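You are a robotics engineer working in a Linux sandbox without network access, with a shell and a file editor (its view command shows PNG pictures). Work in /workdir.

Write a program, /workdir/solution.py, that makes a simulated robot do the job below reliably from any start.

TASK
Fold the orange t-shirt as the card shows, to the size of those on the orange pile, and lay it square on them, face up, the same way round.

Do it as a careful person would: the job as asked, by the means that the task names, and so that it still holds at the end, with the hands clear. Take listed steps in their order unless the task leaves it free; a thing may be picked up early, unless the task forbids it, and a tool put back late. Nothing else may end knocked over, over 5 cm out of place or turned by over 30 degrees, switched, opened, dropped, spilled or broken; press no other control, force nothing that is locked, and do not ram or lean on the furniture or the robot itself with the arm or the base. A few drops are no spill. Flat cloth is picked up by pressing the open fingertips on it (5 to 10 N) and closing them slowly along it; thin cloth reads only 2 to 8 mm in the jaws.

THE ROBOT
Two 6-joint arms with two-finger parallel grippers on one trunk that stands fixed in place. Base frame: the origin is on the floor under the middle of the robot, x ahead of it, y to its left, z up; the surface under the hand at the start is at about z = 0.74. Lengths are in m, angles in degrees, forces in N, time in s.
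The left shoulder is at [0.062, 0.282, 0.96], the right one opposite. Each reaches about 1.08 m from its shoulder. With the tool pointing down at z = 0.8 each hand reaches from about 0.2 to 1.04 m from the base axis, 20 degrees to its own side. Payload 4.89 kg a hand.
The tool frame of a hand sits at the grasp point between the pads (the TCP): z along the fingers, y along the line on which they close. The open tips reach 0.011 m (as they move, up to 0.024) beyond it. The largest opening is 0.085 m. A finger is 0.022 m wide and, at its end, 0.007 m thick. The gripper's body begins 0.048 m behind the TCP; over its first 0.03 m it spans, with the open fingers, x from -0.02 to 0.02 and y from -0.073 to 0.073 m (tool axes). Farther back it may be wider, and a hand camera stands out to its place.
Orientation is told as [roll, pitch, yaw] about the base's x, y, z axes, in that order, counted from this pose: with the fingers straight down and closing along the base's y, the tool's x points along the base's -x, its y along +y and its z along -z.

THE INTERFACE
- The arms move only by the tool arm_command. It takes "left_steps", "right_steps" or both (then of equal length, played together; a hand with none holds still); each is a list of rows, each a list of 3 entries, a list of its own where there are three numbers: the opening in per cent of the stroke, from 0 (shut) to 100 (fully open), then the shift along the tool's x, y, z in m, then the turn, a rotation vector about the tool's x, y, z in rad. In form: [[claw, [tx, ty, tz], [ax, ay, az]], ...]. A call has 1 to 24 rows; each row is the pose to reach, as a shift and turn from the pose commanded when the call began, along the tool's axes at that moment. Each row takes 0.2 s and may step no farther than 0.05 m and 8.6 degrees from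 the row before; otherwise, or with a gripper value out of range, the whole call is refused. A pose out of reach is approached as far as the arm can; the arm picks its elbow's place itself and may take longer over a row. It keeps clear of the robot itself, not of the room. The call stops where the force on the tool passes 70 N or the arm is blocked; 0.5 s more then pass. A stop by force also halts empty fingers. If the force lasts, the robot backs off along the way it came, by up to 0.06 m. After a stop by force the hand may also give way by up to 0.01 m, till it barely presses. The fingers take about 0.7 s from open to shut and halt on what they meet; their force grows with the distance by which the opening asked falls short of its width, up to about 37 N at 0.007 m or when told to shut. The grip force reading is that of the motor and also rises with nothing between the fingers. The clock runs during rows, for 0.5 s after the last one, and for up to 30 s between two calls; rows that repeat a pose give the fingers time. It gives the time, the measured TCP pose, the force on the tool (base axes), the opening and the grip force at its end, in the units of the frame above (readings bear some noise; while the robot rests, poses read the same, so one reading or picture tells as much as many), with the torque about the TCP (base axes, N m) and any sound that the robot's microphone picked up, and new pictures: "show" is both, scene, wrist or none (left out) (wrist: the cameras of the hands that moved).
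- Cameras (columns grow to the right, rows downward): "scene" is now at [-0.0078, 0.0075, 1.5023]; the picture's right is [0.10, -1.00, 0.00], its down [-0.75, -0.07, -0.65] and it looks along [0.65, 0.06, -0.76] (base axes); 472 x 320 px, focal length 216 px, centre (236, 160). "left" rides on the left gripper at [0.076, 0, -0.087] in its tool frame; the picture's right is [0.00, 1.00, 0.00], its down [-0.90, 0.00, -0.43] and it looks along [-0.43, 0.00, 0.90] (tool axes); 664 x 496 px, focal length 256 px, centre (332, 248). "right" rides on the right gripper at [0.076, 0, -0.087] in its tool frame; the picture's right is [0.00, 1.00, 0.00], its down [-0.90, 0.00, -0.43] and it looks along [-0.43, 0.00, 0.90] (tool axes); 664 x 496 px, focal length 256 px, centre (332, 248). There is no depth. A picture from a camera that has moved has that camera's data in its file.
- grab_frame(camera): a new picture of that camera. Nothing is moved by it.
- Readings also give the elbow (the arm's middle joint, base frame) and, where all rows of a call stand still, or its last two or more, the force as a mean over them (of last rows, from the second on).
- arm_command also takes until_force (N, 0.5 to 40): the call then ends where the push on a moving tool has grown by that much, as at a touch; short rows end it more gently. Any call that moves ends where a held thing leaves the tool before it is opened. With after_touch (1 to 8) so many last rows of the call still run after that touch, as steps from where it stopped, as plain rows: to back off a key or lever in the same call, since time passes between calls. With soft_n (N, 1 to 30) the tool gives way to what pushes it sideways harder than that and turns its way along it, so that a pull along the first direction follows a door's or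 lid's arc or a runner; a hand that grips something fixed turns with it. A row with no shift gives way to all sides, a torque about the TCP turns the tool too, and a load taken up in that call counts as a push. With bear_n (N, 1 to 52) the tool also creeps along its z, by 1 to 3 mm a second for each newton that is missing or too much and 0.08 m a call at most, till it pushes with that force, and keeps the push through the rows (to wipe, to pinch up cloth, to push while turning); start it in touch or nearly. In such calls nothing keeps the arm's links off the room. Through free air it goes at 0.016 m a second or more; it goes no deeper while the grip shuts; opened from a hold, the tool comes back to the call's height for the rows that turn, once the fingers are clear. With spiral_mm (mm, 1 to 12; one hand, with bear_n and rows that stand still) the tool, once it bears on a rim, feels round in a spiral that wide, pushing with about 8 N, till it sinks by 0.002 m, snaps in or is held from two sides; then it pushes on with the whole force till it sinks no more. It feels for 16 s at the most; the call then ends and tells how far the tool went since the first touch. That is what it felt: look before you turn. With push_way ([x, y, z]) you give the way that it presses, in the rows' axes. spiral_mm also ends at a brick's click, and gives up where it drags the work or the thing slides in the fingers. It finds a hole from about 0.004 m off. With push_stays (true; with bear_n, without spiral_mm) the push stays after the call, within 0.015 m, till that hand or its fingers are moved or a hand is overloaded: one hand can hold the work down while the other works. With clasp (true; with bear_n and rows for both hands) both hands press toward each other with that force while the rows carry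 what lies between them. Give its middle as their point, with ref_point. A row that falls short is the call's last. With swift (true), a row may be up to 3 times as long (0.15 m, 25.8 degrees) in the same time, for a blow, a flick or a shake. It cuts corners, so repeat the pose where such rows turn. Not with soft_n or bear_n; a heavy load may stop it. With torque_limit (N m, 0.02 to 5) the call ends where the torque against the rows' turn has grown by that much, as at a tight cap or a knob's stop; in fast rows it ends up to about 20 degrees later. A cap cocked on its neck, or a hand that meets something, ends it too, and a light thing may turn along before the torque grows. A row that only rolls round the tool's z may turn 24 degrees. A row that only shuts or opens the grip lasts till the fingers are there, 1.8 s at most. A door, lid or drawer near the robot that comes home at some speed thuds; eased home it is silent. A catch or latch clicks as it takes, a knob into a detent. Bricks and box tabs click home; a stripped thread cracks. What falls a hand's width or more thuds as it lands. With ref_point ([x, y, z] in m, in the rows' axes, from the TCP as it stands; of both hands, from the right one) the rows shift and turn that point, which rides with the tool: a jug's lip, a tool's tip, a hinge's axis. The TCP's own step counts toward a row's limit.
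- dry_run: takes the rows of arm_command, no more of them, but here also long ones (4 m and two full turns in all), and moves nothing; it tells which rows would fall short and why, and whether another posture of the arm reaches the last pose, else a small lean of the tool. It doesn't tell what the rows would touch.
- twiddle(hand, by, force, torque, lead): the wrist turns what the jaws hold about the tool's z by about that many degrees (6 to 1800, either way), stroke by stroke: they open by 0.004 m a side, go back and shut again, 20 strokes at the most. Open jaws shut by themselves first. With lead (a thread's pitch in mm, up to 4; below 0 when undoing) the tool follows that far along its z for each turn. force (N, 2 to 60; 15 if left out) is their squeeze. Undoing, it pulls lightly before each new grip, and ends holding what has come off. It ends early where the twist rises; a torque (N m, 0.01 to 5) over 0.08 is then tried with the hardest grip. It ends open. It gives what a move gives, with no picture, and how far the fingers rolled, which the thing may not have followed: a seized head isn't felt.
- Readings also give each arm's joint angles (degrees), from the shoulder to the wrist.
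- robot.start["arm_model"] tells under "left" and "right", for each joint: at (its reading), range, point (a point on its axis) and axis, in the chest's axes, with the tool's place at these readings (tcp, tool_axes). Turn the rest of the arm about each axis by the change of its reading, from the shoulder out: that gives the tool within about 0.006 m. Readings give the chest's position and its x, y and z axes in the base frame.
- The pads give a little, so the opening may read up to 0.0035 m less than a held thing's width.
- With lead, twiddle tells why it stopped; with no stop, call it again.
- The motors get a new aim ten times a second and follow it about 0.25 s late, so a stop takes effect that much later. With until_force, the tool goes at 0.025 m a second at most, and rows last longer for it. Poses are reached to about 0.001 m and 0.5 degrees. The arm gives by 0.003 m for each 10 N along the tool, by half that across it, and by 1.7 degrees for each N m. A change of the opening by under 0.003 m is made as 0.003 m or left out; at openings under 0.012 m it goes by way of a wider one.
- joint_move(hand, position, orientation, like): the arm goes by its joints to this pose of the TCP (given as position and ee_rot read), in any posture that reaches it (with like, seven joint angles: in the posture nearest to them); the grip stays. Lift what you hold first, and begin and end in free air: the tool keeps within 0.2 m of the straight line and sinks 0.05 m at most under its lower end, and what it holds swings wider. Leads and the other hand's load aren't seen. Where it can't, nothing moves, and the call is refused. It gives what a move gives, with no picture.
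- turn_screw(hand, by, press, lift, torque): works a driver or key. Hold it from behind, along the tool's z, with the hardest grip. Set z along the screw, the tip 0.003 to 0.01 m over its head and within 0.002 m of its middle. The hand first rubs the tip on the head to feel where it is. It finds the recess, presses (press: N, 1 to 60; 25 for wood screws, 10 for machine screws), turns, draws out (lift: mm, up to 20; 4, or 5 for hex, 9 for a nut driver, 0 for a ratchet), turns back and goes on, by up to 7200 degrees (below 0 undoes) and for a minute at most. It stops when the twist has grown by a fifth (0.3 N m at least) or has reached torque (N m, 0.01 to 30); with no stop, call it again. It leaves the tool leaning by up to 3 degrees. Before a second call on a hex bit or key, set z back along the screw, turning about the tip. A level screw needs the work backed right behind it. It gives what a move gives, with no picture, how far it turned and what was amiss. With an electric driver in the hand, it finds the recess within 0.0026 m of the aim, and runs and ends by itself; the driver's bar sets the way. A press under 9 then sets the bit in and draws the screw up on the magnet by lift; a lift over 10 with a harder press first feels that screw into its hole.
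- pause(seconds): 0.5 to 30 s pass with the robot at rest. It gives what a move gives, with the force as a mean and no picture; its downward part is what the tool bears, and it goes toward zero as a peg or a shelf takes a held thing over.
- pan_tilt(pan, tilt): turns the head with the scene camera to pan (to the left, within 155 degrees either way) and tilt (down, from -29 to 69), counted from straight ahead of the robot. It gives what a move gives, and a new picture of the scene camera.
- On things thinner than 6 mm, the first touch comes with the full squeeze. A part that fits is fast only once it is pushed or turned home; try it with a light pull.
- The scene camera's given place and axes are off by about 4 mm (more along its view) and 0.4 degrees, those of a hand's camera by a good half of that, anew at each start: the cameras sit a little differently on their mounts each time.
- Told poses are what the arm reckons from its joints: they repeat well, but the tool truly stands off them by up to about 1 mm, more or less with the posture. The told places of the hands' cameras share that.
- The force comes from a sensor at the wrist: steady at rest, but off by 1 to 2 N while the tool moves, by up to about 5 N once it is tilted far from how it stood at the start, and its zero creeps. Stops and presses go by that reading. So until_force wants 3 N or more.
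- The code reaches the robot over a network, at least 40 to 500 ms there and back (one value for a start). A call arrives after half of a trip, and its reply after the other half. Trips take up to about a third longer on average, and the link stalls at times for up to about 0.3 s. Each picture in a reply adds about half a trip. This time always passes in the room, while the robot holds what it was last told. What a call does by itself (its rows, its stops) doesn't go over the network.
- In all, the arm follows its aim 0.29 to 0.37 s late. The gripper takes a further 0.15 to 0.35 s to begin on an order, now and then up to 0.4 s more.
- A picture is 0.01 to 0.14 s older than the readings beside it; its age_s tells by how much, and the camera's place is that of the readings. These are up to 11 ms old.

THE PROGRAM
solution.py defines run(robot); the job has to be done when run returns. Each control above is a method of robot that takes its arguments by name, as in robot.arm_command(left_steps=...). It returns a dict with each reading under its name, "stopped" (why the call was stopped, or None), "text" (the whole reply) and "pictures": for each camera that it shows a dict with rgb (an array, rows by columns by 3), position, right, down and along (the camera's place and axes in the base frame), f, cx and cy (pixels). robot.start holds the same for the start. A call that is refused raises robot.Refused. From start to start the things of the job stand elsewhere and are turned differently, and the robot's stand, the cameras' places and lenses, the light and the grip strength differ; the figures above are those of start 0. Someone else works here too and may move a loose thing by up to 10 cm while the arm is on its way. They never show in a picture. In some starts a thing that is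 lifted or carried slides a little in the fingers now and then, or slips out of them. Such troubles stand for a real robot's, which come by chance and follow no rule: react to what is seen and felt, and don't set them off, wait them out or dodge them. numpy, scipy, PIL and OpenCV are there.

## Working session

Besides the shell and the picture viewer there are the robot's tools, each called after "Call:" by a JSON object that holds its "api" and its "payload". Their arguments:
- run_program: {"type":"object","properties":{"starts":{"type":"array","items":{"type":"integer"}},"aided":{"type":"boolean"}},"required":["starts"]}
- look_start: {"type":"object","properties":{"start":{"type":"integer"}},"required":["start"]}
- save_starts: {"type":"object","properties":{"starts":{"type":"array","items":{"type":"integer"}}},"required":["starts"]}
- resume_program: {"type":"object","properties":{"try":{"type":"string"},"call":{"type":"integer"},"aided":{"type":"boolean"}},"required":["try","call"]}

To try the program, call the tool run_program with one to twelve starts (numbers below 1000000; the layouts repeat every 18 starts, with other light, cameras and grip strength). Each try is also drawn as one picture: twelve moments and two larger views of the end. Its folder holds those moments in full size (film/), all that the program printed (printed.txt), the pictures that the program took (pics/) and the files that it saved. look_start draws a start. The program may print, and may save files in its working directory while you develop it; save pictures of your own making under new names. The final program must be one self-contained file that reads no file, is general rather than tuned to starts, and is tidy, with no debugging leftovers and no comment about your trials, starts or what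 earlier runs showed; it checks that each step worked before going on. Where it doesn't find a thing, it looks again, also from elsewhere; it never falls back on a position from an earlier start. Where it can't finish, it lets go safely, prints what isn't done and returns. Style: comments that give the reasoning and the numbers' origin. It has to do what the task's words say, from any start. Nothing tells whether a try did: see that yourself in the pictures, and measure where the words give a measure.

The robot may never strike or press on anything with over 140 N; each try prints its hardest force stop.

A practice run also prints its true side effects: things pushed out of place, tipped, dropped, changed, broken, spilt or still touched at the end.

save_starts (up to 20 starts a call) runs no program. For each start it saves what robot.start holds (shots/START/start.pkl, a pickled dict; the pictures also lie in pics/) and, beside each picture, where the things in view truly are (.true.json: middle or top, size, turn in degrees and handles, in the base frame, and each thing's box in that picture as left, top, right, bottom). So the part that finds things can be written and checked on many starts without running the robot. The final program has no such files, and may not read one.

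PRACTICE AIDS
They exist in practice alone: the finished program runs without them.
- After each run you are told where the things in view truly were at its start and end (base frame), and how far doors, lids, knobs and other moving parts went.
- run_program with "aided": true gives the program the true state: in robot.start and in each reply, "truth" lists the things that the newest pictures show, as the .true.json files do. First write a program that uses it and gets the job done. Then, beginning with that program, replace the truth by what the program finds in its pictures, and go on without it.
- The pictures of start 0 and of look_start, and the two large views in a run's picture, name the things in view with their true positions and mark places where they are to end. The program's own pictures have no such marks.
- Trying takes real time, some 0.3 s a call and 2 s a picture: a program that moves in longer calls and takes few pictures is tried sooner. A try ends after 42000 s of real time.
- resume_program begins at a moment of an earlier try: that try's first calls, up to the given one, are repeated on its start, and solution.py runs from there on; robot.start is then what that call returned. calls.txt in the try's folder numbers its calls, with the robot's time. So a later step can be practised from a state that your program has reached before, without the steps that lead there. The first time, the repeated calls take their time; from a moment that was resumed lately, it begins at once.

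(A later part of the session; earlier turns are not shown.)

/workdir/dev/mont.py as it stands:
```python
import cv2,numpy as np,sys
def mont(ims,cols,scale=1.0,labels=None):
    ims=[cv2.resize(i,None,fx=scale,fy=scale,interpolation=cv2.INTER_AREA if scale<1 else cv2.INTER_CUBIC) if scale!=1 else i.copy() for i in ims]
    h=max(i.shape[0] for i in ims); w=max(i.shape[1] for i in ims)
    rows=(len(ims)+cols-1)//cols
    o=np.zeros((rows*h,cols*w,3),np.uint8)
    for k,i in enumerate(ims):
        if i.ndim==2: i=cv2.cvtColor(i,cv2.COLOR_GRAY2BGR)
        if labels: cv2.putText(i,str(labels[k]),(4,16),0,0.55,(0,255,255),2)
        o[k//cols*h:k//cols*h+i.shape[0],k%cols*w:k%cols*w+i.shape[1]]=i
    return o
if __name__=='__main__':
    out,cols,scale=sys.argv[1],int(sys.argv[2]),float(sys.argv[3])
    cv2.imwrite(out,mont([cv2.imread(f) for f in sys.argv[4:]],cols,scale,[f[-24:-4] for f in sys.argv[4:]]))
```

```bash
cd /workdir; R=$(ls -d runs/* | tail -1); grep -v -e '^to' $R/printed.txt | cut -c1-220; python3 - <<'E'
import cv2,glob,sys,numpy as np
sys.path.insert(0,'dev'); from mont import mont
f=sorted(glob.glob(sorted(glob.glob('runs/*'))[-1]+'/pics/*t.png'))
ims=[(255*(cv2.imread(x)[::-1,::-1][150:330,220:444]/255)**0.7).astype('u1') for x in f[:-1]]
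cv2.imwrite('dev/out/a.png',mont(ims,4,2,[x[-13:-4] for x in f]))
E
```

```text
--- 0.7 35 (0,) 7 0
      >> ['left hand out of reach, approached as far as the arm can: row 1 (row 1: joint 3 at its end (1 is at the shoulder); short by 0.017 m and 0.0 degrees)']
pinch    t42.2 real 8 | l [0.7549, 0.1325, 1.1094] [0.2, 14.6, 1.1] F[1.1, -0.3, -0.1] w0.0000 g30 | r [0.5505, -0.2986, 1.0129] [-0.3, 0.5, -0.2] F[0.2, -0.4, 0.2] w0.0000 g30
open     t44.0 real 11 | l [0.755, 0.1326, 1.1095] [0.2, 14.6, 1.1] F[0.9, -0.4, -0.1] w0.0300 g0 | r [0.5505, -0.2986, 1.0129] [-0.3, 0.5, -0.2] F[-0.1, -0.7, 0.4] w0.0300 g0
--- 0.735 45 (0,) 7 0
      >> ['left hand out of reach, approached as far as the arm can: row 1 (row 1: joint 3 at its end (1 is at the shoulder); short by 0.005 m and 0.0 degrees)']
pinch    t47.0 real 14 | l [0.7516, 0.1332, 1.1158] [0.3, 14.2, 1.1] F[0.2, -0.1, -0.6] w0.0000 g30 | r [0.55, -0.2987, 1.0243] [-0.3, 0.5, -0.2] F[-0.6, 0.4, 0.5] w0.0000 g30
open     t48.7 real 17 | l [0.7516, 0.1332, 1.1158] [0.3, 14.2, 1.1] F[-0.1, 0.2, -0.9] w0.0379 g0 | r [0.55, -0.2987, 1.0243] [-0.3, 0.5, -0.2] F[-0.4, 0.0, 0.6] w0.0379 g0
--- 0.77 35 (0.7, 0.4, 0) 7 0
pinch    t60.0 real 117 | l [0.7687, 0.3113, 0.7668] [0.3, 0.4, 90.1] F[-1.3, 0.5, 8.0] w0.0032 g18 | r [0.7704, -0.0005, 0.7667] [0.1, -0.4, 0.1] F[-1.0, -0.9, 7.6] w0.0024 g8
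open     t61.9 real 141 | l [0.7686, 0.3113, 0.7668] [0.4, 0.4, 90.1] F[-0.4, 0.5, 1.8] w0.0300 g0 | r [0.7703, -0.0006, 0.7666] [0.1, -0.3, 0.1] F[-0.2, -0.3, 1.6] w0.0295 g0
--- 0.805 45 (0,) 10 0
pinch    t69.2 real 233 | l [0.8048, 0.3128, 0.7668] [-0.4, -0.1, 90.1] F[0.7, 1.0, 8.9] w0.0043 g12 | r [0.8049, 0.0056, 0.7666] [0.3, 0.0, 0.2] F[0.0, 1.5, 10.9] w0.0036 g15
open     t71.7 real 263 | l [0.8045, 0.3127, 0.7674] [-0.4, 0.0, 90.1] F[0.2, 0.8, -0.2] w0.0379 g0 | r [0.8048, 0.0058, 0.7671] [0.4, 0.0, 0.2] F[-0.4, -0.4, 0.7] w0.0384 g0
--- 0.84 45 (0,) 7 18
pinch    t79.4 real 345 | l [0.8397, 0.3069, 0.7687] [0.2, -18.0, 89.9] F[1.5, -0.4, 6.8] w0.0041 g13 | r [0.8344, 0.0075, 0.7686] [0.0, -17.8, 0.0] F[-1.0, 1.7, 7.0] w0.0032 g37
open     t81.9 real 424 | l [0.8396, 0.3064, 0.7695] [0.2, -18.0, 89.9] F[0.7, -0.6, 0.1] w0.0388 g0 | r [0.8342, 0.0079, 0.7689] [0.1, -17.8, -0.1] F[-0.4, -0.8, -0.2] w0.0379 g0
--- 0.87 35 (0,) 5 18
pinch    t89.9 real 594 | l [0.8701, 0.3067, 0.7688] [0.0, -17.9, 89.9] F[-1.5, -0.4, 4.6] w0.0036 g9 | r [0.8631, 0.0035, 0.7685] [-0.2, -17.8, 0.1] F[-1.3, 1.0, 4.3] w0.0043 g10
open     t92.0 real 641 | l [0.8701, 0.3064, 0.7686] [0.0, -17.9, 89.8] F[0.2, -1.1, -0.7] w0.0295 g0 | r [0.863, 0.0037, 0.7682] [-0.3, -17.7, 0.1] F[-0.5, -1.2, 0.4] w0.0304 g0
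--- 0.72 45 (0.75, 0.5, 0.25, 0) 7 18
pinch    t98.6 real 769 | l [0.7199, 0.3065, 0.7686] [0.0, -18.1, 89.8] F[-0.1, -0.6, 5.3] w0.0028 g37 | r [0.7138, 0.0013, 0.7684] [-0.2, -18.4, 0.0] F[0.0, 0.1, 6.2] w0.0032 g36
open     t101.2 real 834 | l [0.7198, 0.3061, 0.7693] [0.2, -18.1, 89.7] F[0.8, -0.8, -1.2] w0.0379 g0 | r [0.7138, 0.0016, 0.7693] [-0.2, -18.4, 0.0] F[-0.9, -1.4, -0.5] w0.0379 g0
--- 0.79 55 (0,) 7 0
pinch    t108.8 real 927 | l [0.7898, 0.3131, 0.7667] [-0.2, 0.0, 90.1] F[0.5, -0.5, 7.8] w0.0056 g3 | r [0.7896, 0.0085, 0.7667] [0.1, -0.1, 0.1] F[-1.0, 1.4, 6.6] w0.0043 g13
open     t112.1 real 970 | l [0.7896, 0.3127, 0.7669] [-0.2, 0.1, 90.1] F[-0.1, -0.6, 0.1] w0.0472 g0 | r [0.7893, 0.0089, 0.7668] [0.2, -0.1, 0.1] F[-0.6, -0.1, -0.3] w0.0472 g0
   truth {'centre': [0.705, 0.143, 0.744], 'top_z': 0.761, 'own_corners': [[0.917, 0.335, 0.742], [0.929, -0.018, 0.741], [0.601, -0.126, 0.743], [0.601, 0.394, 0.751]], 'lies_open': 0.9, 'neck': [0.5, 0.137, 0.742]}
```

View /workdir/dev/out/a.png

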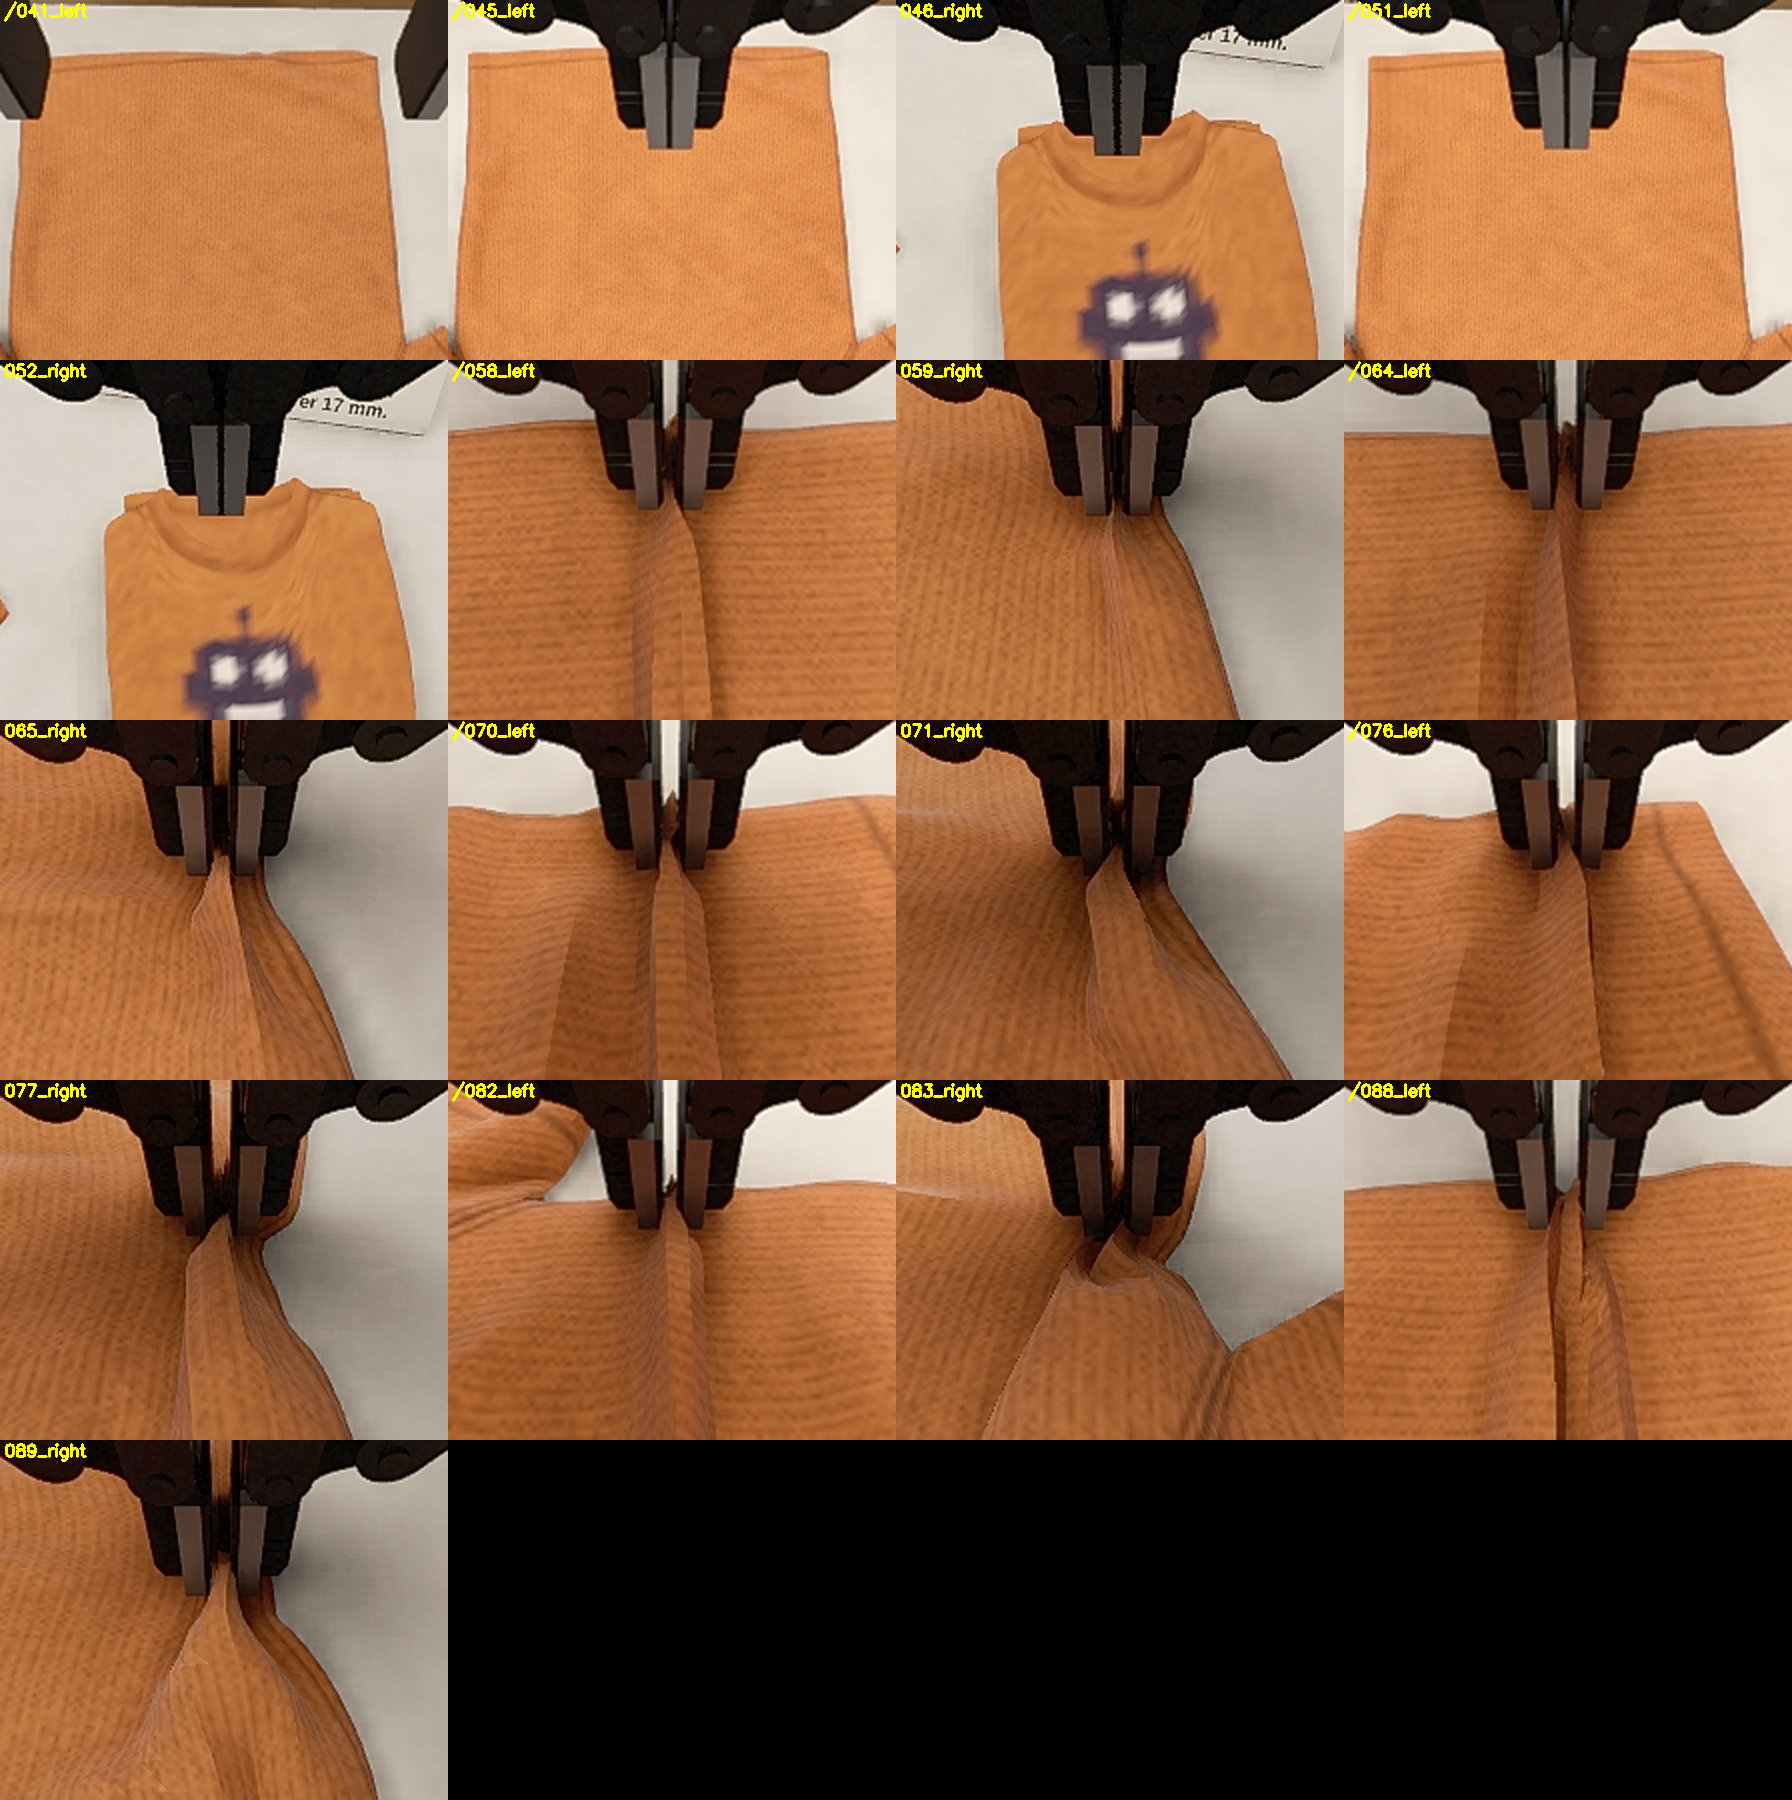

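```bash
cd /workdir; ls; ls dev runs; cat dev/base.py; cat dev/viz.py; cat dev/show.py
```

```text
dev
pics
runs
shots
solution.py
start0
dev:
base.py
caps.py
kin.py
mont.py
out
p1.py
p2.py
p3.py
p4.py
p5.py
p6.py
p7.py
show.py
viz.py

runs:
002_start1
003_start0
004_start0
005_start0
006_start0
007_start0
008_start0
009_start0
010_start0
011_start0
import numpy as np, cv2, pickle, time
from scipy.spatial.transform import Rotation as Rot
DOWN = np.diag([-1.0, 1.0, -1.0])
HANDS=('left','right')
def rot(roll=0, pitch=0, yaw=0):
    return Rot.from_euler('xyz', [roll, pitch, yaw], degrees=True).as_matrix() @ DOWN
def about(axis, deg):
    a=np.array(axis,float); return Rot.from_rotvec(a/np.linalg.norm(a)*np.radians(deg)).as_matrix()
class Arms:
    def __init__(s, robot):
        s.robot = robot; s.last = robot.start; s.t0=time.time()
        s.claw = {h: float(np.clip(robot.start[h+'_grip_width']/0.0853*100,0,100)) for h in HANDS}
        for h in s.claw:
            if s.claw[h]<16: s.claw[h]=0
        s.aim={}; s.n=0
        if robot.start['time']>0: s.last=robot.pause(seconds=0.5)
        for h in HANDS: s.sync(h)
    def pose(s, h):
        return np.array(s.last[h+'_position']), rot(*s.last[h+'_ee_rot'])
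    def sync(s,h):
        p,R=s.pose(h); F=np.array(s.last[h+'_wrist_force'])
        if np.linalg.norm(F)>3: p=p-0.00015*(F+R[:,2]*(F@R[:,2]))
        s.aim[h]=(p,R)
    def rows(s,h,path):
        p0,R0=s.aim[h]
        return [[float(c), (R0.T@(p-p0)).tolist(), Rot.from_matrix(R0.T@R).as_rotvec().tolist()] for p,R,c in path]
    def play(s, paths, tag='', **kw):
        n = len(next(iter(paths.values())))
        for a in range(0, n, 24):
            s.last = s.robot.arm_command(**{h+'_steps':s.rows(h,p[a:a+24]) for h,p in paths.items()}, **kw)
            short=False
            for h,path in paths.items():
                p,R,c=path[a:a+24][-1]; s.claw[h]=c; s.aim[h]=(p,R)
                if s.last['stopped'] or 'bear_n' in kw or np.linalg.norm(s.pose(h)[0]-p)>0.015: s.sync(h)
            r=s.last
            print('%-8s t%.1f real %.0f'%(tag,r['time'],time.time()-s.t0), *['| %s %s %s F%s w%.4f g%.0f'%(h[0],r[h+'_position'],r[h+'_ee_rot'],r[h+'_wrist_force'],r[h+'_grip_width'],r[h+'_finger_force']) for h in paths])
            extra=r['text'].split('head pan, tilt')[-1].split('\n',1)[1:]
            extra=[l for l in r['text'].split('\n') if 'short' in l or 'stopped' in l or 'sound' in l or 'heard' in l]
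            if extra: print('      >>',extra)
            if s.last['stopped']: break
        return s.last
    def plan(s, goals, step=0.045, turn=8.0, hold=0):
        goals = {h: (g if isinstance(g, list) else [g]) for h,g in goals.items()}
        cur = {h: (*s.aim[h], s.claw[h]) for h in goals}
        paths = {h: [] for h in goals}
        for k in range(len(next(iter(goals.values())))):
            seg = {}; n = 1
            for h in goals:
                g = list(goals[h][k]) + [None]*3
                p = cur[h][0] if g[0] is None else np.array(g[0], float)
                R = cur[h][1] if g[1] is None else g[1]
                c = cur[h][2] if g[2] is None else g[2]
                w = Rot.from_matrix(cur[h][1].T@R).as_rotvec()
                n = max(n, int(np.ceil(np.linalg.norm(p-cur[h][0])/step)), int(np.ceil(np.degrees(np.linalg.norm(w))/turn)))
                seg[h] = (p, R, c, w)
            for h,(p,R,c,w) in seg.items():
                for i in range(1, n+1):
                    paths[h].append((cur[h][0]+(p-cur[h][0])*i/n, cur[h][1]@Rot.from_rotvec(w*i/n).as_matrix(), cur[h][2]+(c-cur[h][2])*i/n))
                cur[h] = (p,R,c)
        for h in paths: paths[h] += [paths[h][-1]]*hold
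        return paths
    def move(s, step=0.045, turn=8.0, hold=0, **kw):
        goals = {h: kw.pop(h) for h in HANDS if h in kw}
        return s.play(s.plan(goals,step,turn,hold), **kw)
    def dry(s, **goals):
        paths=s.plan(goals,10,1000)
        r=s.robot.dry_run(**{h+'_steps':s.rows(h,p) for h,p in paths.items()})
        print('DRY',{k:v for k,v in r.items() if k!='pictures'} if s.n==0 else r['text'][-600:])
    def grab(s, *cams):
        for cam in cams:
            r = s.robot.grab_frame(camera=cam); s.last=r
            pic = r['pictures'][cam]; s.n+=1
        for t in r.get('truth') or []:
            if t['name']=='orange t-shirt' and len(cams)==1: print('   truth',{k:v for k,v in t.items() if k not in('name','box','corners')})
        return pic
    def pinch(s,hands,force=7,steps=(0.5,0)):
        return s.play({h:[(*s.aim[h],s.claw[h]*k) for k in (1,)+tuple(steps)] for h in hands}, bear_n=force, tag='pinch')
TABLE=0.7405
def tip(p,R,lift=0.0):
    """TCP pose that has the finger tips' middle over p, their lowest corner lift over the table"""
    t=np.array([p[0],p[1],TABLE+lift+0.011*abs(R[2,0])+0.007*abs(R[2,1])])
    return t-0.024*R[:,2]
def pinch(A,hands,force=7,steps=(0,)):
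    R=A.aim[hands[0]][1]
    return A.play({h:[(*A.aim[h],A.claw[h]*k) for k in (1,)+tuple(steps)] for h in hands}, bear_n=force, tag='pinch')
def top(A,y=0.13):
    A.move(left=[(A.aim['left'][0]+(0,0,0.06),),((0.76,y,1.12),rot(0,12,0),100)],right=[(A.aim['right'][0]+(0,0,0.06),),((0.55,-0.3,1.0),rot(0,0,0),100)],hold=1,tag='top')
    A.grab('left')
import numpy as np, cv2, pickle, json, glob, sys
def load(png):
    d=json.load(open(png[:-4]+'.json')); d={k:(np.array(v) if isinstance(v,list) else v) for k,v in d.items()}
    d['rgb']=cv2.imread(png)[:,:,::-1].copy(); return d
def project(pic,P):
    d=np.asarray(P,float)-pic['position']; z=d@pic['along']
    return pic['cx']+pic['f']*(d@pic['right'])/z-0.5, pic['cy']+pic['f']*(d@pic['down'])/z-0.5
def ortho(pic,z=0.742,x=(0.38,1.08),y=(-0.65,0.55),res=0.001,grid=True):
    X,Y=np.meshgrid(np.arange(x[1],x[0],-res),np.arange(y[1],y[0],-res),indexing='ij')
    u,v=project(pic,np.dstack([X,Y,np.full_like(X,z)]))
    o=cv2.remap(pic['rgb'],u.astype('f4'),v.astype('f4'),cv2.INTER_CUBIC)[:,:,::-1].copy()
    if grid:
        g=o.copy()
        for gx in np.arange(np.ceil(x[0]*20)/20,x[1],0.05):
            r=int(round((x[1]-gx)/res)); cv2.line(g,(0,r),(o.shape[1],r),(255,255,0),1); cv2.putText(o,'%.2f'%gx,(0,r-2),0,0.4,(255,0,0),1)
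        for gy in np.arange(np.ceil(y[0]*20)/20,y[1],0.05):
            c=int(round((y[1]-gy)/res)); cv2.line(g,(c,0),(c,o.shape[0]),(255,255,0),1); cv2.putText(o,'%.2f'%gy,(c+2,o.shape[0]-4),0,0.4,(255,0,0),1)
        o=cv2.addWeighted(o,0.75,g,0.25,0)
    return o
if __name__=='__main__':
    cv2.imwrite('/workdir/dev/out/a.png',ortho(load(sys.argv[1]),float(sys.argv[2]) if len(sys.argv)>2 else 0.742))
import cv2,glob,sys,numpy as np
sys.path.insert(0,'/workdir/dev')
from mont import mont
R=sorted(glob.glob('/workdir/runs/*'))[-1] if len(sys.argv)<2 or sys.argv[1]=='-' else glob.glob('/workdir/runs/%s*'%sys.argv[1])[0]
f=[x for x in sorted(glob.glob(R+'/pics/*.png')) if '/000_' not in x]
if len(sys.argv)>2: f=eval('f[%s]'%sys.argv[2]) if ':' in sys.argv[2] else [f[int(i)] for i in sys.argv[2].split(',')]
ims=[cv2.imread(x) if 'scene' in x else cv2.imread(x)[::-1,::-1] for x in f]
ims=[cv2.resize(i,None,fx=1.4,fy=1.4,interpolation=cv2.INTER_CUBIC) if i.shape[1]<600 else i for i in ims]
cols=int(sys.argv[3]) if len(sys.argv)>3 else 3
cv2.imwrite('/workdir/dev/out/a.png',mont(ims,cols,float(sys.argv[4]) if len(sys.argv)>4 else 0.75,[x.split('/')[-1][:-4] for x in f]))
print(R,len(f))
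```

```bash
cd /workdir; for f in dev/p*.py; do echo "=== $f"; cat $f; done; cat dev/caps.py; cat dev/kin.py
```

```text
=== dev/p1.py
def run(robot):
    A = Arms(robot)
    print([k for k in dir(robot) if not k.startswith('_')])
    r=A.move(right=((0.72,-0.339,0.93), rot(0,-35,0)), left=((0.66,0.10,1.08), rot(0,25,0)))
    print(r['text'])
    A.grab('right','card'); A.grab('left','shirt')
    r=A.move(right=((0.66,-0.32,0.95), rot(0,25,0)), left=((0.70,0.08,0.95), rot(0,25,0)))
    print(r['text'])
    A.grab('right','pile'); A.grab('left','shirt')
    r=A.move(right=((0.40,-0.5,1.0), rot(0,0,0)), left=((0.40,0.5,1.0), rot(0,0,0)))
    print(r['text'])
    r=robot.pan_tilt(pan=0,tilt=50)
    print(r.keys(), r.get('truth'))
=== dev/p2.py
import time
def both(r):
    brief(r,'left'); brief(r,'right')
def run(robot):
    A = Arms(robot); t0=time.time()
    L=np.array([0.745,0.182]); Rr=np.array([0.778,-0.018])
    RL=rot(0,0,55); RR=rot(0,0,-25)
    r=A.move(left=((*L,0.80), RL, 40), right=((*Rr,0.80), RR, 40)); both(r); print(time.time()-t0)
    r=A.move(left=((*L,0.772), RL, 40), right=((*Rr,0.772), RR, 40)); both(r); print(time.time()-t0)
    A.grab('left'); A.grab('right')
    for h,P in (('left',L),('right',Rr)):
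        r=A.move(**{h:((*P,0.752),None,40)}, step=0.003, until_force=4); brief(r,h); print(r['text'][-300:], time.time()-t0)
    p={h:A.pose(h) for h in ('left','right')}
    r=A.play({h:[(*p[h],c) for c in (40,40,40,35,30,25,20,15,10,5,0,0,0)] for h in p}, bear_n=7); both(r); print(r['text'], time.time()-t0)
    A.grab('left'); A.grab('right')
    r=A.move(left=((*L,0.85), None, 0), right=((*Rr,0.85), None, 0), step=0.02); both(r); print(time.time()-t0)
    A.grab('left'); A.grab('right'); A.grab('scene')
    r=A.move(left=((0.70,0.26,1.27), rot(0,0,0), 0), right=((0.70,-0.02,1.27), rot(0,0,0), 0), step=0.03); both(r); print(time.time()-t0)
    A.grab('left'); A.grab('right'); print(A.grab('scene') and 0, time.time()-t0)
=== dev/p3.py
def run(robot):
    A = Arms(robot)
    L=np.array([0.748,0.186]); Rr=np.array([0.778,-0.018])
    RL=rot(0,0,55); RR=rot(0,0,-25)
    A.move(left=[((*L,0.80), RL, 35),((*L,0.769), RL, 35)], right=[((*Rr,0.80), RR, 35),((*Rr,0.769), RR, 35)])
    A.pinch(HANDS)
    y=0.13; w=0.142
    def P(x,z,pitch,yaw=15):
        return {h:((x,y+s*w,z), about((0,1,0),pitch)@rot(0,0,s*yaw)) for h,s in (('left',1),('right',-1))}
    def seq(*ps): return {h:[p[h] for p in ps] for h in HANDS}
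    A.move(**seq({'left':((*L,0.82),),'right':((*Rr,0.82),)},P(0.78,1.05,-35),P(0.96,1.25,-70)),hold=2,tag='lift')
    A.grab('left','right','scene')
    A.dry(**seq(P(0.93,1.19,-70),P(0.68,0.95,-70),P(0.52,0.81,-70),P(0.485,0.762,-70)))
    A.move(**seq(P(0.96,1.21,-70),P(0.68,0.95,-70)),step=0.035,tag='lay')
    A.grab('left','right','scene')
    A.move(**seq(P(0.53,0.81,-70),P(0.485,0.768,-70)),step=0.035,tag='lay')
    A.grab('left','right','scene')
    A.move(left=(None,None,40),right=(None,None,40),hold=2,tag='open')
    A.grab('left','right')
    A.move(**seq(P(0.44,0.80,-70),P(0.50,0.95,-30),P(0.66,1.10,0,0)),tag='away')
    A.grab('left','right','scene')
=== dev/p4.py
def top(A):
    A.move(left=[(A.aim['left'][0]+(0,0,0.08),),((0.76,0.13,1.12),rot(0,15,0),100)],right=[(A.aim['right'][0]+(0,0,0.08),),((0.55,-0.3,1.0),rot(0,0,0),100)],hold=1)
    A.grab('left')
def run(robot):
    A = Arms(robot)
    RL=rot(0,0,70);RR=rot(0,0,-70)
    L=np.array([0.640,0.275]); Rr=np.array([0.625,-0.025])
    A.move(left=[((0.54,0.27,0.87),),((*L,0.85),RL,25),((*L,0.773),)],right=[((0.52,-0.02,0.87),),((*Rr,0.85),RR,25),((*Rr,0.773),)])
    for k in (0.5,1):
        z={h:A.aim[h][0][2] for h in HANDS}
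        A.move(left=[(None,),((*(L+k*np.array([-0.04,0.10])),z['left']),)],right=[(None,),((*(Rr+k*np.array([-0.04,-0.10])),z['right']),)],step=0.006,bear_n=4)
        A.grab('left','right')
    top(A)
=== dev/p5.py
def run(robot):
    A = Arms(robot)
    first=True
    for c in (0.14,0.02):
      for s,near,far in ((-1,'right','left'),(1,'left','right'),(-1,'left','right'),(1,'right','left')):
        for pn,pf,roll in ((0,-30,0),(-30,-35,0),(-30,-35,35),(0,-35,40),(-30,-45,50)):
            P={near:[],far:[]}
            for h,x,y0,y1,p in ((near,0.615,0.255,-0.05,pn),(far,0.91,0.165,0.04,pf)):
                P[h].append(((x,c+s*y0,0.90),rot(0,p,0)))
                for t in np.linspace(0,1,7):
                    y=(y0+y1)/2+(y0-y1)/2*np.cos(np.pi*t); z=0.768+(y0-y1)/2*0.8*np.sin(np.pi*t)
                    P[h].append(((x,c+s*y,z),about((1,0,0),s*roll*t)@rot(0,p,0)))
            paths=A.plan(P,10,1000)
            r=robot.dry_run(**{h+'_steps':A.rows(h,p) for h,p in paths.items()})
            if first: print(r); first=False
            print(c,s,near,pn,pf,roll,r['text'][:260])
=== dev/p6.py
def run(robot):
    A = Arms(robot)
    s=-1
    a=np.array([0.476,0.137]); b=np.array([0.94,0.162]); u=(b-a)/np.linalg.norm(b-a); v=np.array([-u[1],u[0]])
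    G={'right':np.array([0.609,-0.106]),'left':np.array([0.915,0.004])}
    R={'right':rot(0,-30,0),'left':rot(0,-35,0)}
    A.move(**{h:[(tip(G[h],R[h],0.08),R[h],28),(tip(G[h],R[h],0.005),)] for h in HANDS},tag='to')
    pinch(A,HANDS)
    A.grab('left','right')
    P={h:[] for h in HANDS}
    for h in HANDS:
        y0=s*((G[h]-a)@v); y1=2*0.105-y0; x=(G[h]-a)@u; r=(y0-y1)/2
        for t in np.linspace(0,1,15)[1:]:
            y=0.105+r*np.cos(np.pi*t); z=r*0.8*np.sin(np.pi*t)+0.012*t
            Rt=about((*u,0),s*35*t)@R[h]
            P[h].append((tip(a+x*u+s*y*v,Rt,z),Rt,0))
    A.play({h:P[h][:7] for h in HANDS},tag='fold1')
    A.grab('left','right','scene')
    A.play({h:P[h][7:] for h in HANDS},tag='fold2')
    A.grab('left','right','scene')
    A.move(left=(None,None,30),right=(None,None,30),tag='open')
    A.grab('left','right')
    top(A)
=== dev/p7.py
def run(robot):
    A = Arms(robot)
    T=[(0.70,35,(0,),7,0),(0.735,45,(0,),7,0),(0.77,35,(0.7,0.4,0),7,0),(0.805,45,(0,),10,0),(0.84,45,(0,),7,18),(0.87,35,(0,),5,18),(0.72,45,(0.75,0.5,0.25,0),7,18),(0.79,55,(0,),7,0)]
    for x,op,steps,F,tilt in T:
        print('---',x,op,steps,F,tilt)
        G={'left':np.array([x,0.331-0.018]),'right':np.array([x,-0.03+(x-0.66)*0.055+0.008+op*0.000426])}
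        R={'left':rot(0,-tilt,90),'right':rot(0,-tilt,0)}
        A.move(**{h:[(A.aim[h][0]+(0,0,0.02),),(tip(G[h],R[h],0.03),R[h],op),(tip(G[h],R[h],0.005),)] for h in HANDS},tag='to')
        pinch(A,HANDS,F,steps)
        A.grab('left','right')
        A.move(left=(None,None,op),right=(None,None,op),tag='open')
    top(A)
import numpy as np
from base import rot,about,tip
def caps(hand,p,R):
    s=1 if hand=='left' else -1
    B=np.array([0.06,0.42*s,0.96]); z=R[:,2]; p=np.array(p,float)
    w=p-0.2423*z; d=w-B
    r=np.hypot(d[0],d[1]); a=np.arctan2(d[1],d[0])+s*np.arcsin(0.134/r)
    f=np.array([np.cos(a),np.sin(a),0]); l=np.array([-np.sin(a),np.cos(a),0]); inn=-s*l
    ax5=np.cross(z,l); n=np.linalg.norm(ax5); ax5/=n
    w4=w-0.1*ax5; e=w4-B
    u,v=e@f,e[2]; D=np.hypot(u,v); Z=np.array([0,0,1.])
    c=(0.425**2+D*D-0.392**2)/(2*0.425*D); t=np.arctan2(v,u)+np.arccos(np.clip(c,-1,1))
    el=B+0.425*(np.cos(t)*f+np.sin(t)*Z); w3=B+u*f+v*Z
    C={'upper':(B+0.138*inn,el+0.138*inn,0.052),'elbow':(el+0.027*inn,el+0.147*inn,0.058),'fore':(el+0.007*inn,w3+0.007*inn,0.04),
       'w1':(w3-0.013*inn,w4,0.042),'w2':(w4-0.01*ax5,w+0.01*ax5,0.042),'w3':(w-0.02*z,p-0.085*z,0.042),
       'jaw':(p-0.05*z-0.035*R[:,1],p-0.05*z+0.035*R[:,1],0.025),'fing':(p-0.05*z,p+0.012*z,0.018),'cam':(p-0.10*z,p-0.10*z+0.075*R[:,0],0.025)}
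    return C,D,np.degrees(np.arcsin(min(1,n)))
T=np.linspace(0,1,14)[:,None]
def gap(CA,CB):
    best=(9,None)
    for ka,(a0,a1,ra) in CA.items():
        P=a0+(a1-a0)*T
        for kb,(b0,b1,rb) in CB.items():
            d=b1-b0; t=np.clip((P-b0)@d/(d@d),0,1)
            g=np.linalg.norm(P-b0-t[:,None]*d,axis=1).min()-ra-rb
            if g<best[0]: best=(g,ka+'-'+kb)
    return best
def low(C):
    return min((min(a[2],b[2])-r-0.74,k) for k,(a,b,r) in C.items() if k!='fing')
if __name__=='__main__':
    L=caps('left',[0.8963,0.0837,0.8099],rot(-27.1,-33.1,15.5)); R=caps('right',[0.5876,0.0826,0.8846],rot(-23.4,-28.7,11.4))
    print(gap(L[0],R[0]),L[1:],R[1:])
    L=caps('left',[0.8964, 0.0849, 0.8409],rot(-27.1,-33.1,15.5)); R=caps('right',[0.5878, 0.0826, 0.8922],rot(-23.4,-28.7,11.4))
    print(gap(L[0],R[0]),L[1:],R[1:])
    for phi in (0,10,20,28):
      u=np.array([np.cos(np.radians(phi)),np.sin(np.radians(phi))]); v=np.array([-u[1],u[0]])
      for edge in (0.295,0.495):
        a=np.array([0.47,min(edge-0.03-0.475*u[1]-0.177*v[1],edge-0.02-0.14*u[1]-0.27*v[1])])
        if edge>0.4: a[1]=-0.19+0.05-(0.14*u[1]-0.27*v[1])
        for s in (-1,1):
          out=[]
          for pn,pf,rn,rf in ((0,0,0,0),(-15,-20,0,0),(-15,-20,30,30),(-25,-25,0,0)):
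            g=[];Ds=[]
            for t in np.linspace(0,1,9):
                Cs={}
                for h,x,y0,p,roll in (('right',0.15,0.24,pn,rn),('left',0.445,0.155,pf,rf)):
                    r=y0-0.105; y=0.105+r*np.cos(np.pi*t); z=0.8*r*np.sin(np.pi*t)
                    R=about((0,0,1),phi)@about((1,0,0),s*roll*t)@rot(0,p,0)
                    Cs[h]=caps(h,tip(a+x*u+s*y*v,R,z),R)
                g.append(gap(Cs['left'][0],Cs['right'][0])); Ds.append(max(Cs['left'][1],Cs['right'][1]))
            out.append('%.3f %-11s D%.2f'%(*min(g),max(Ds)))
          print(phi,'a_y %.2f'%a[1],'%2d'%s,' | '.join(out))
import numpy as np
from base import rot
def ik(hand,p,R):
    """elbow-up UR solution; returns dict with stretch (m, <=0.817), points"""
    s=1 if hand=='left' else -1
    B=np.array([0.06,0.42*s,0.96]); z=R[:,2]
    w=np.array(p)-0.2423*z; d=w-B
    r=np.hypot(d[0],d[1]); a=np.arctan2(d[1],d[0])+s*np.arcsin(0.134/r)
    f=np.array([np.cos(a),np.sin(a),0]); l=np.array([-np.sin(a),np.cos(a),0])
    ax5=np.cross(z,l); n=np.linalg.norm(ax5); ax5/=n
    w4=w-0.1*ax5; e=w4-B
    u,v=e@f,e[2]; D=np.hypot(u,v)
    c=(0.425**2+D*D-0.392**2)/(2*0.425*D); t=np.arctan2(v,u)+np.arccos(np.clip(c,-1,1))
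    elbow=B+0.425*(np.cos(t)*f+np.sin(t)*np.array([0,0,1]))
    q6=np.degrees(np.arctan2(-R[:,0]@np.cross(ax5,z),-R[:,0]@ax5))
    return dict(D=D,sing=np.degrees(np.arcsin(min(1,n))),w=w,w4=w4,elbow=elbow,q6=q6,w3=B+u*f+v*np.array([0,0,1]))
if __name__=='__main__':
    np.set_printoptions(precision=3,suppress=True)
    print(ik('left',[0.7021,0.2544,1.2411],rot(0,0,3.9)))
    print(ik('right',[0.7095,-0.0204,1.2139],rot(0,0,-3.3)))
    print(ik('left',[0.7459,0.1819,0.7666],rot(0,0,55)))
    for pitch in (-30,-45,-60,-75,-90):
      for x,z in ((0.96,1.25),(0.96,1.2),(0.8,1.05),(0.47,0.77)):
        a=ik('left',[x,0.0,z],rot(0,pitch,0)); b=ik('right',[x,-0.02,z],rot(0,pitch,0));c=ik('left',[x,0.27,z],rot(0,pitch,0))
        print(pitch,x,z,'%.3f %.3f %.3f'%(a['D'],b['D'],c['D']),c['w'],c['w4'],c['sing'].round(),b['sing'].round())
```

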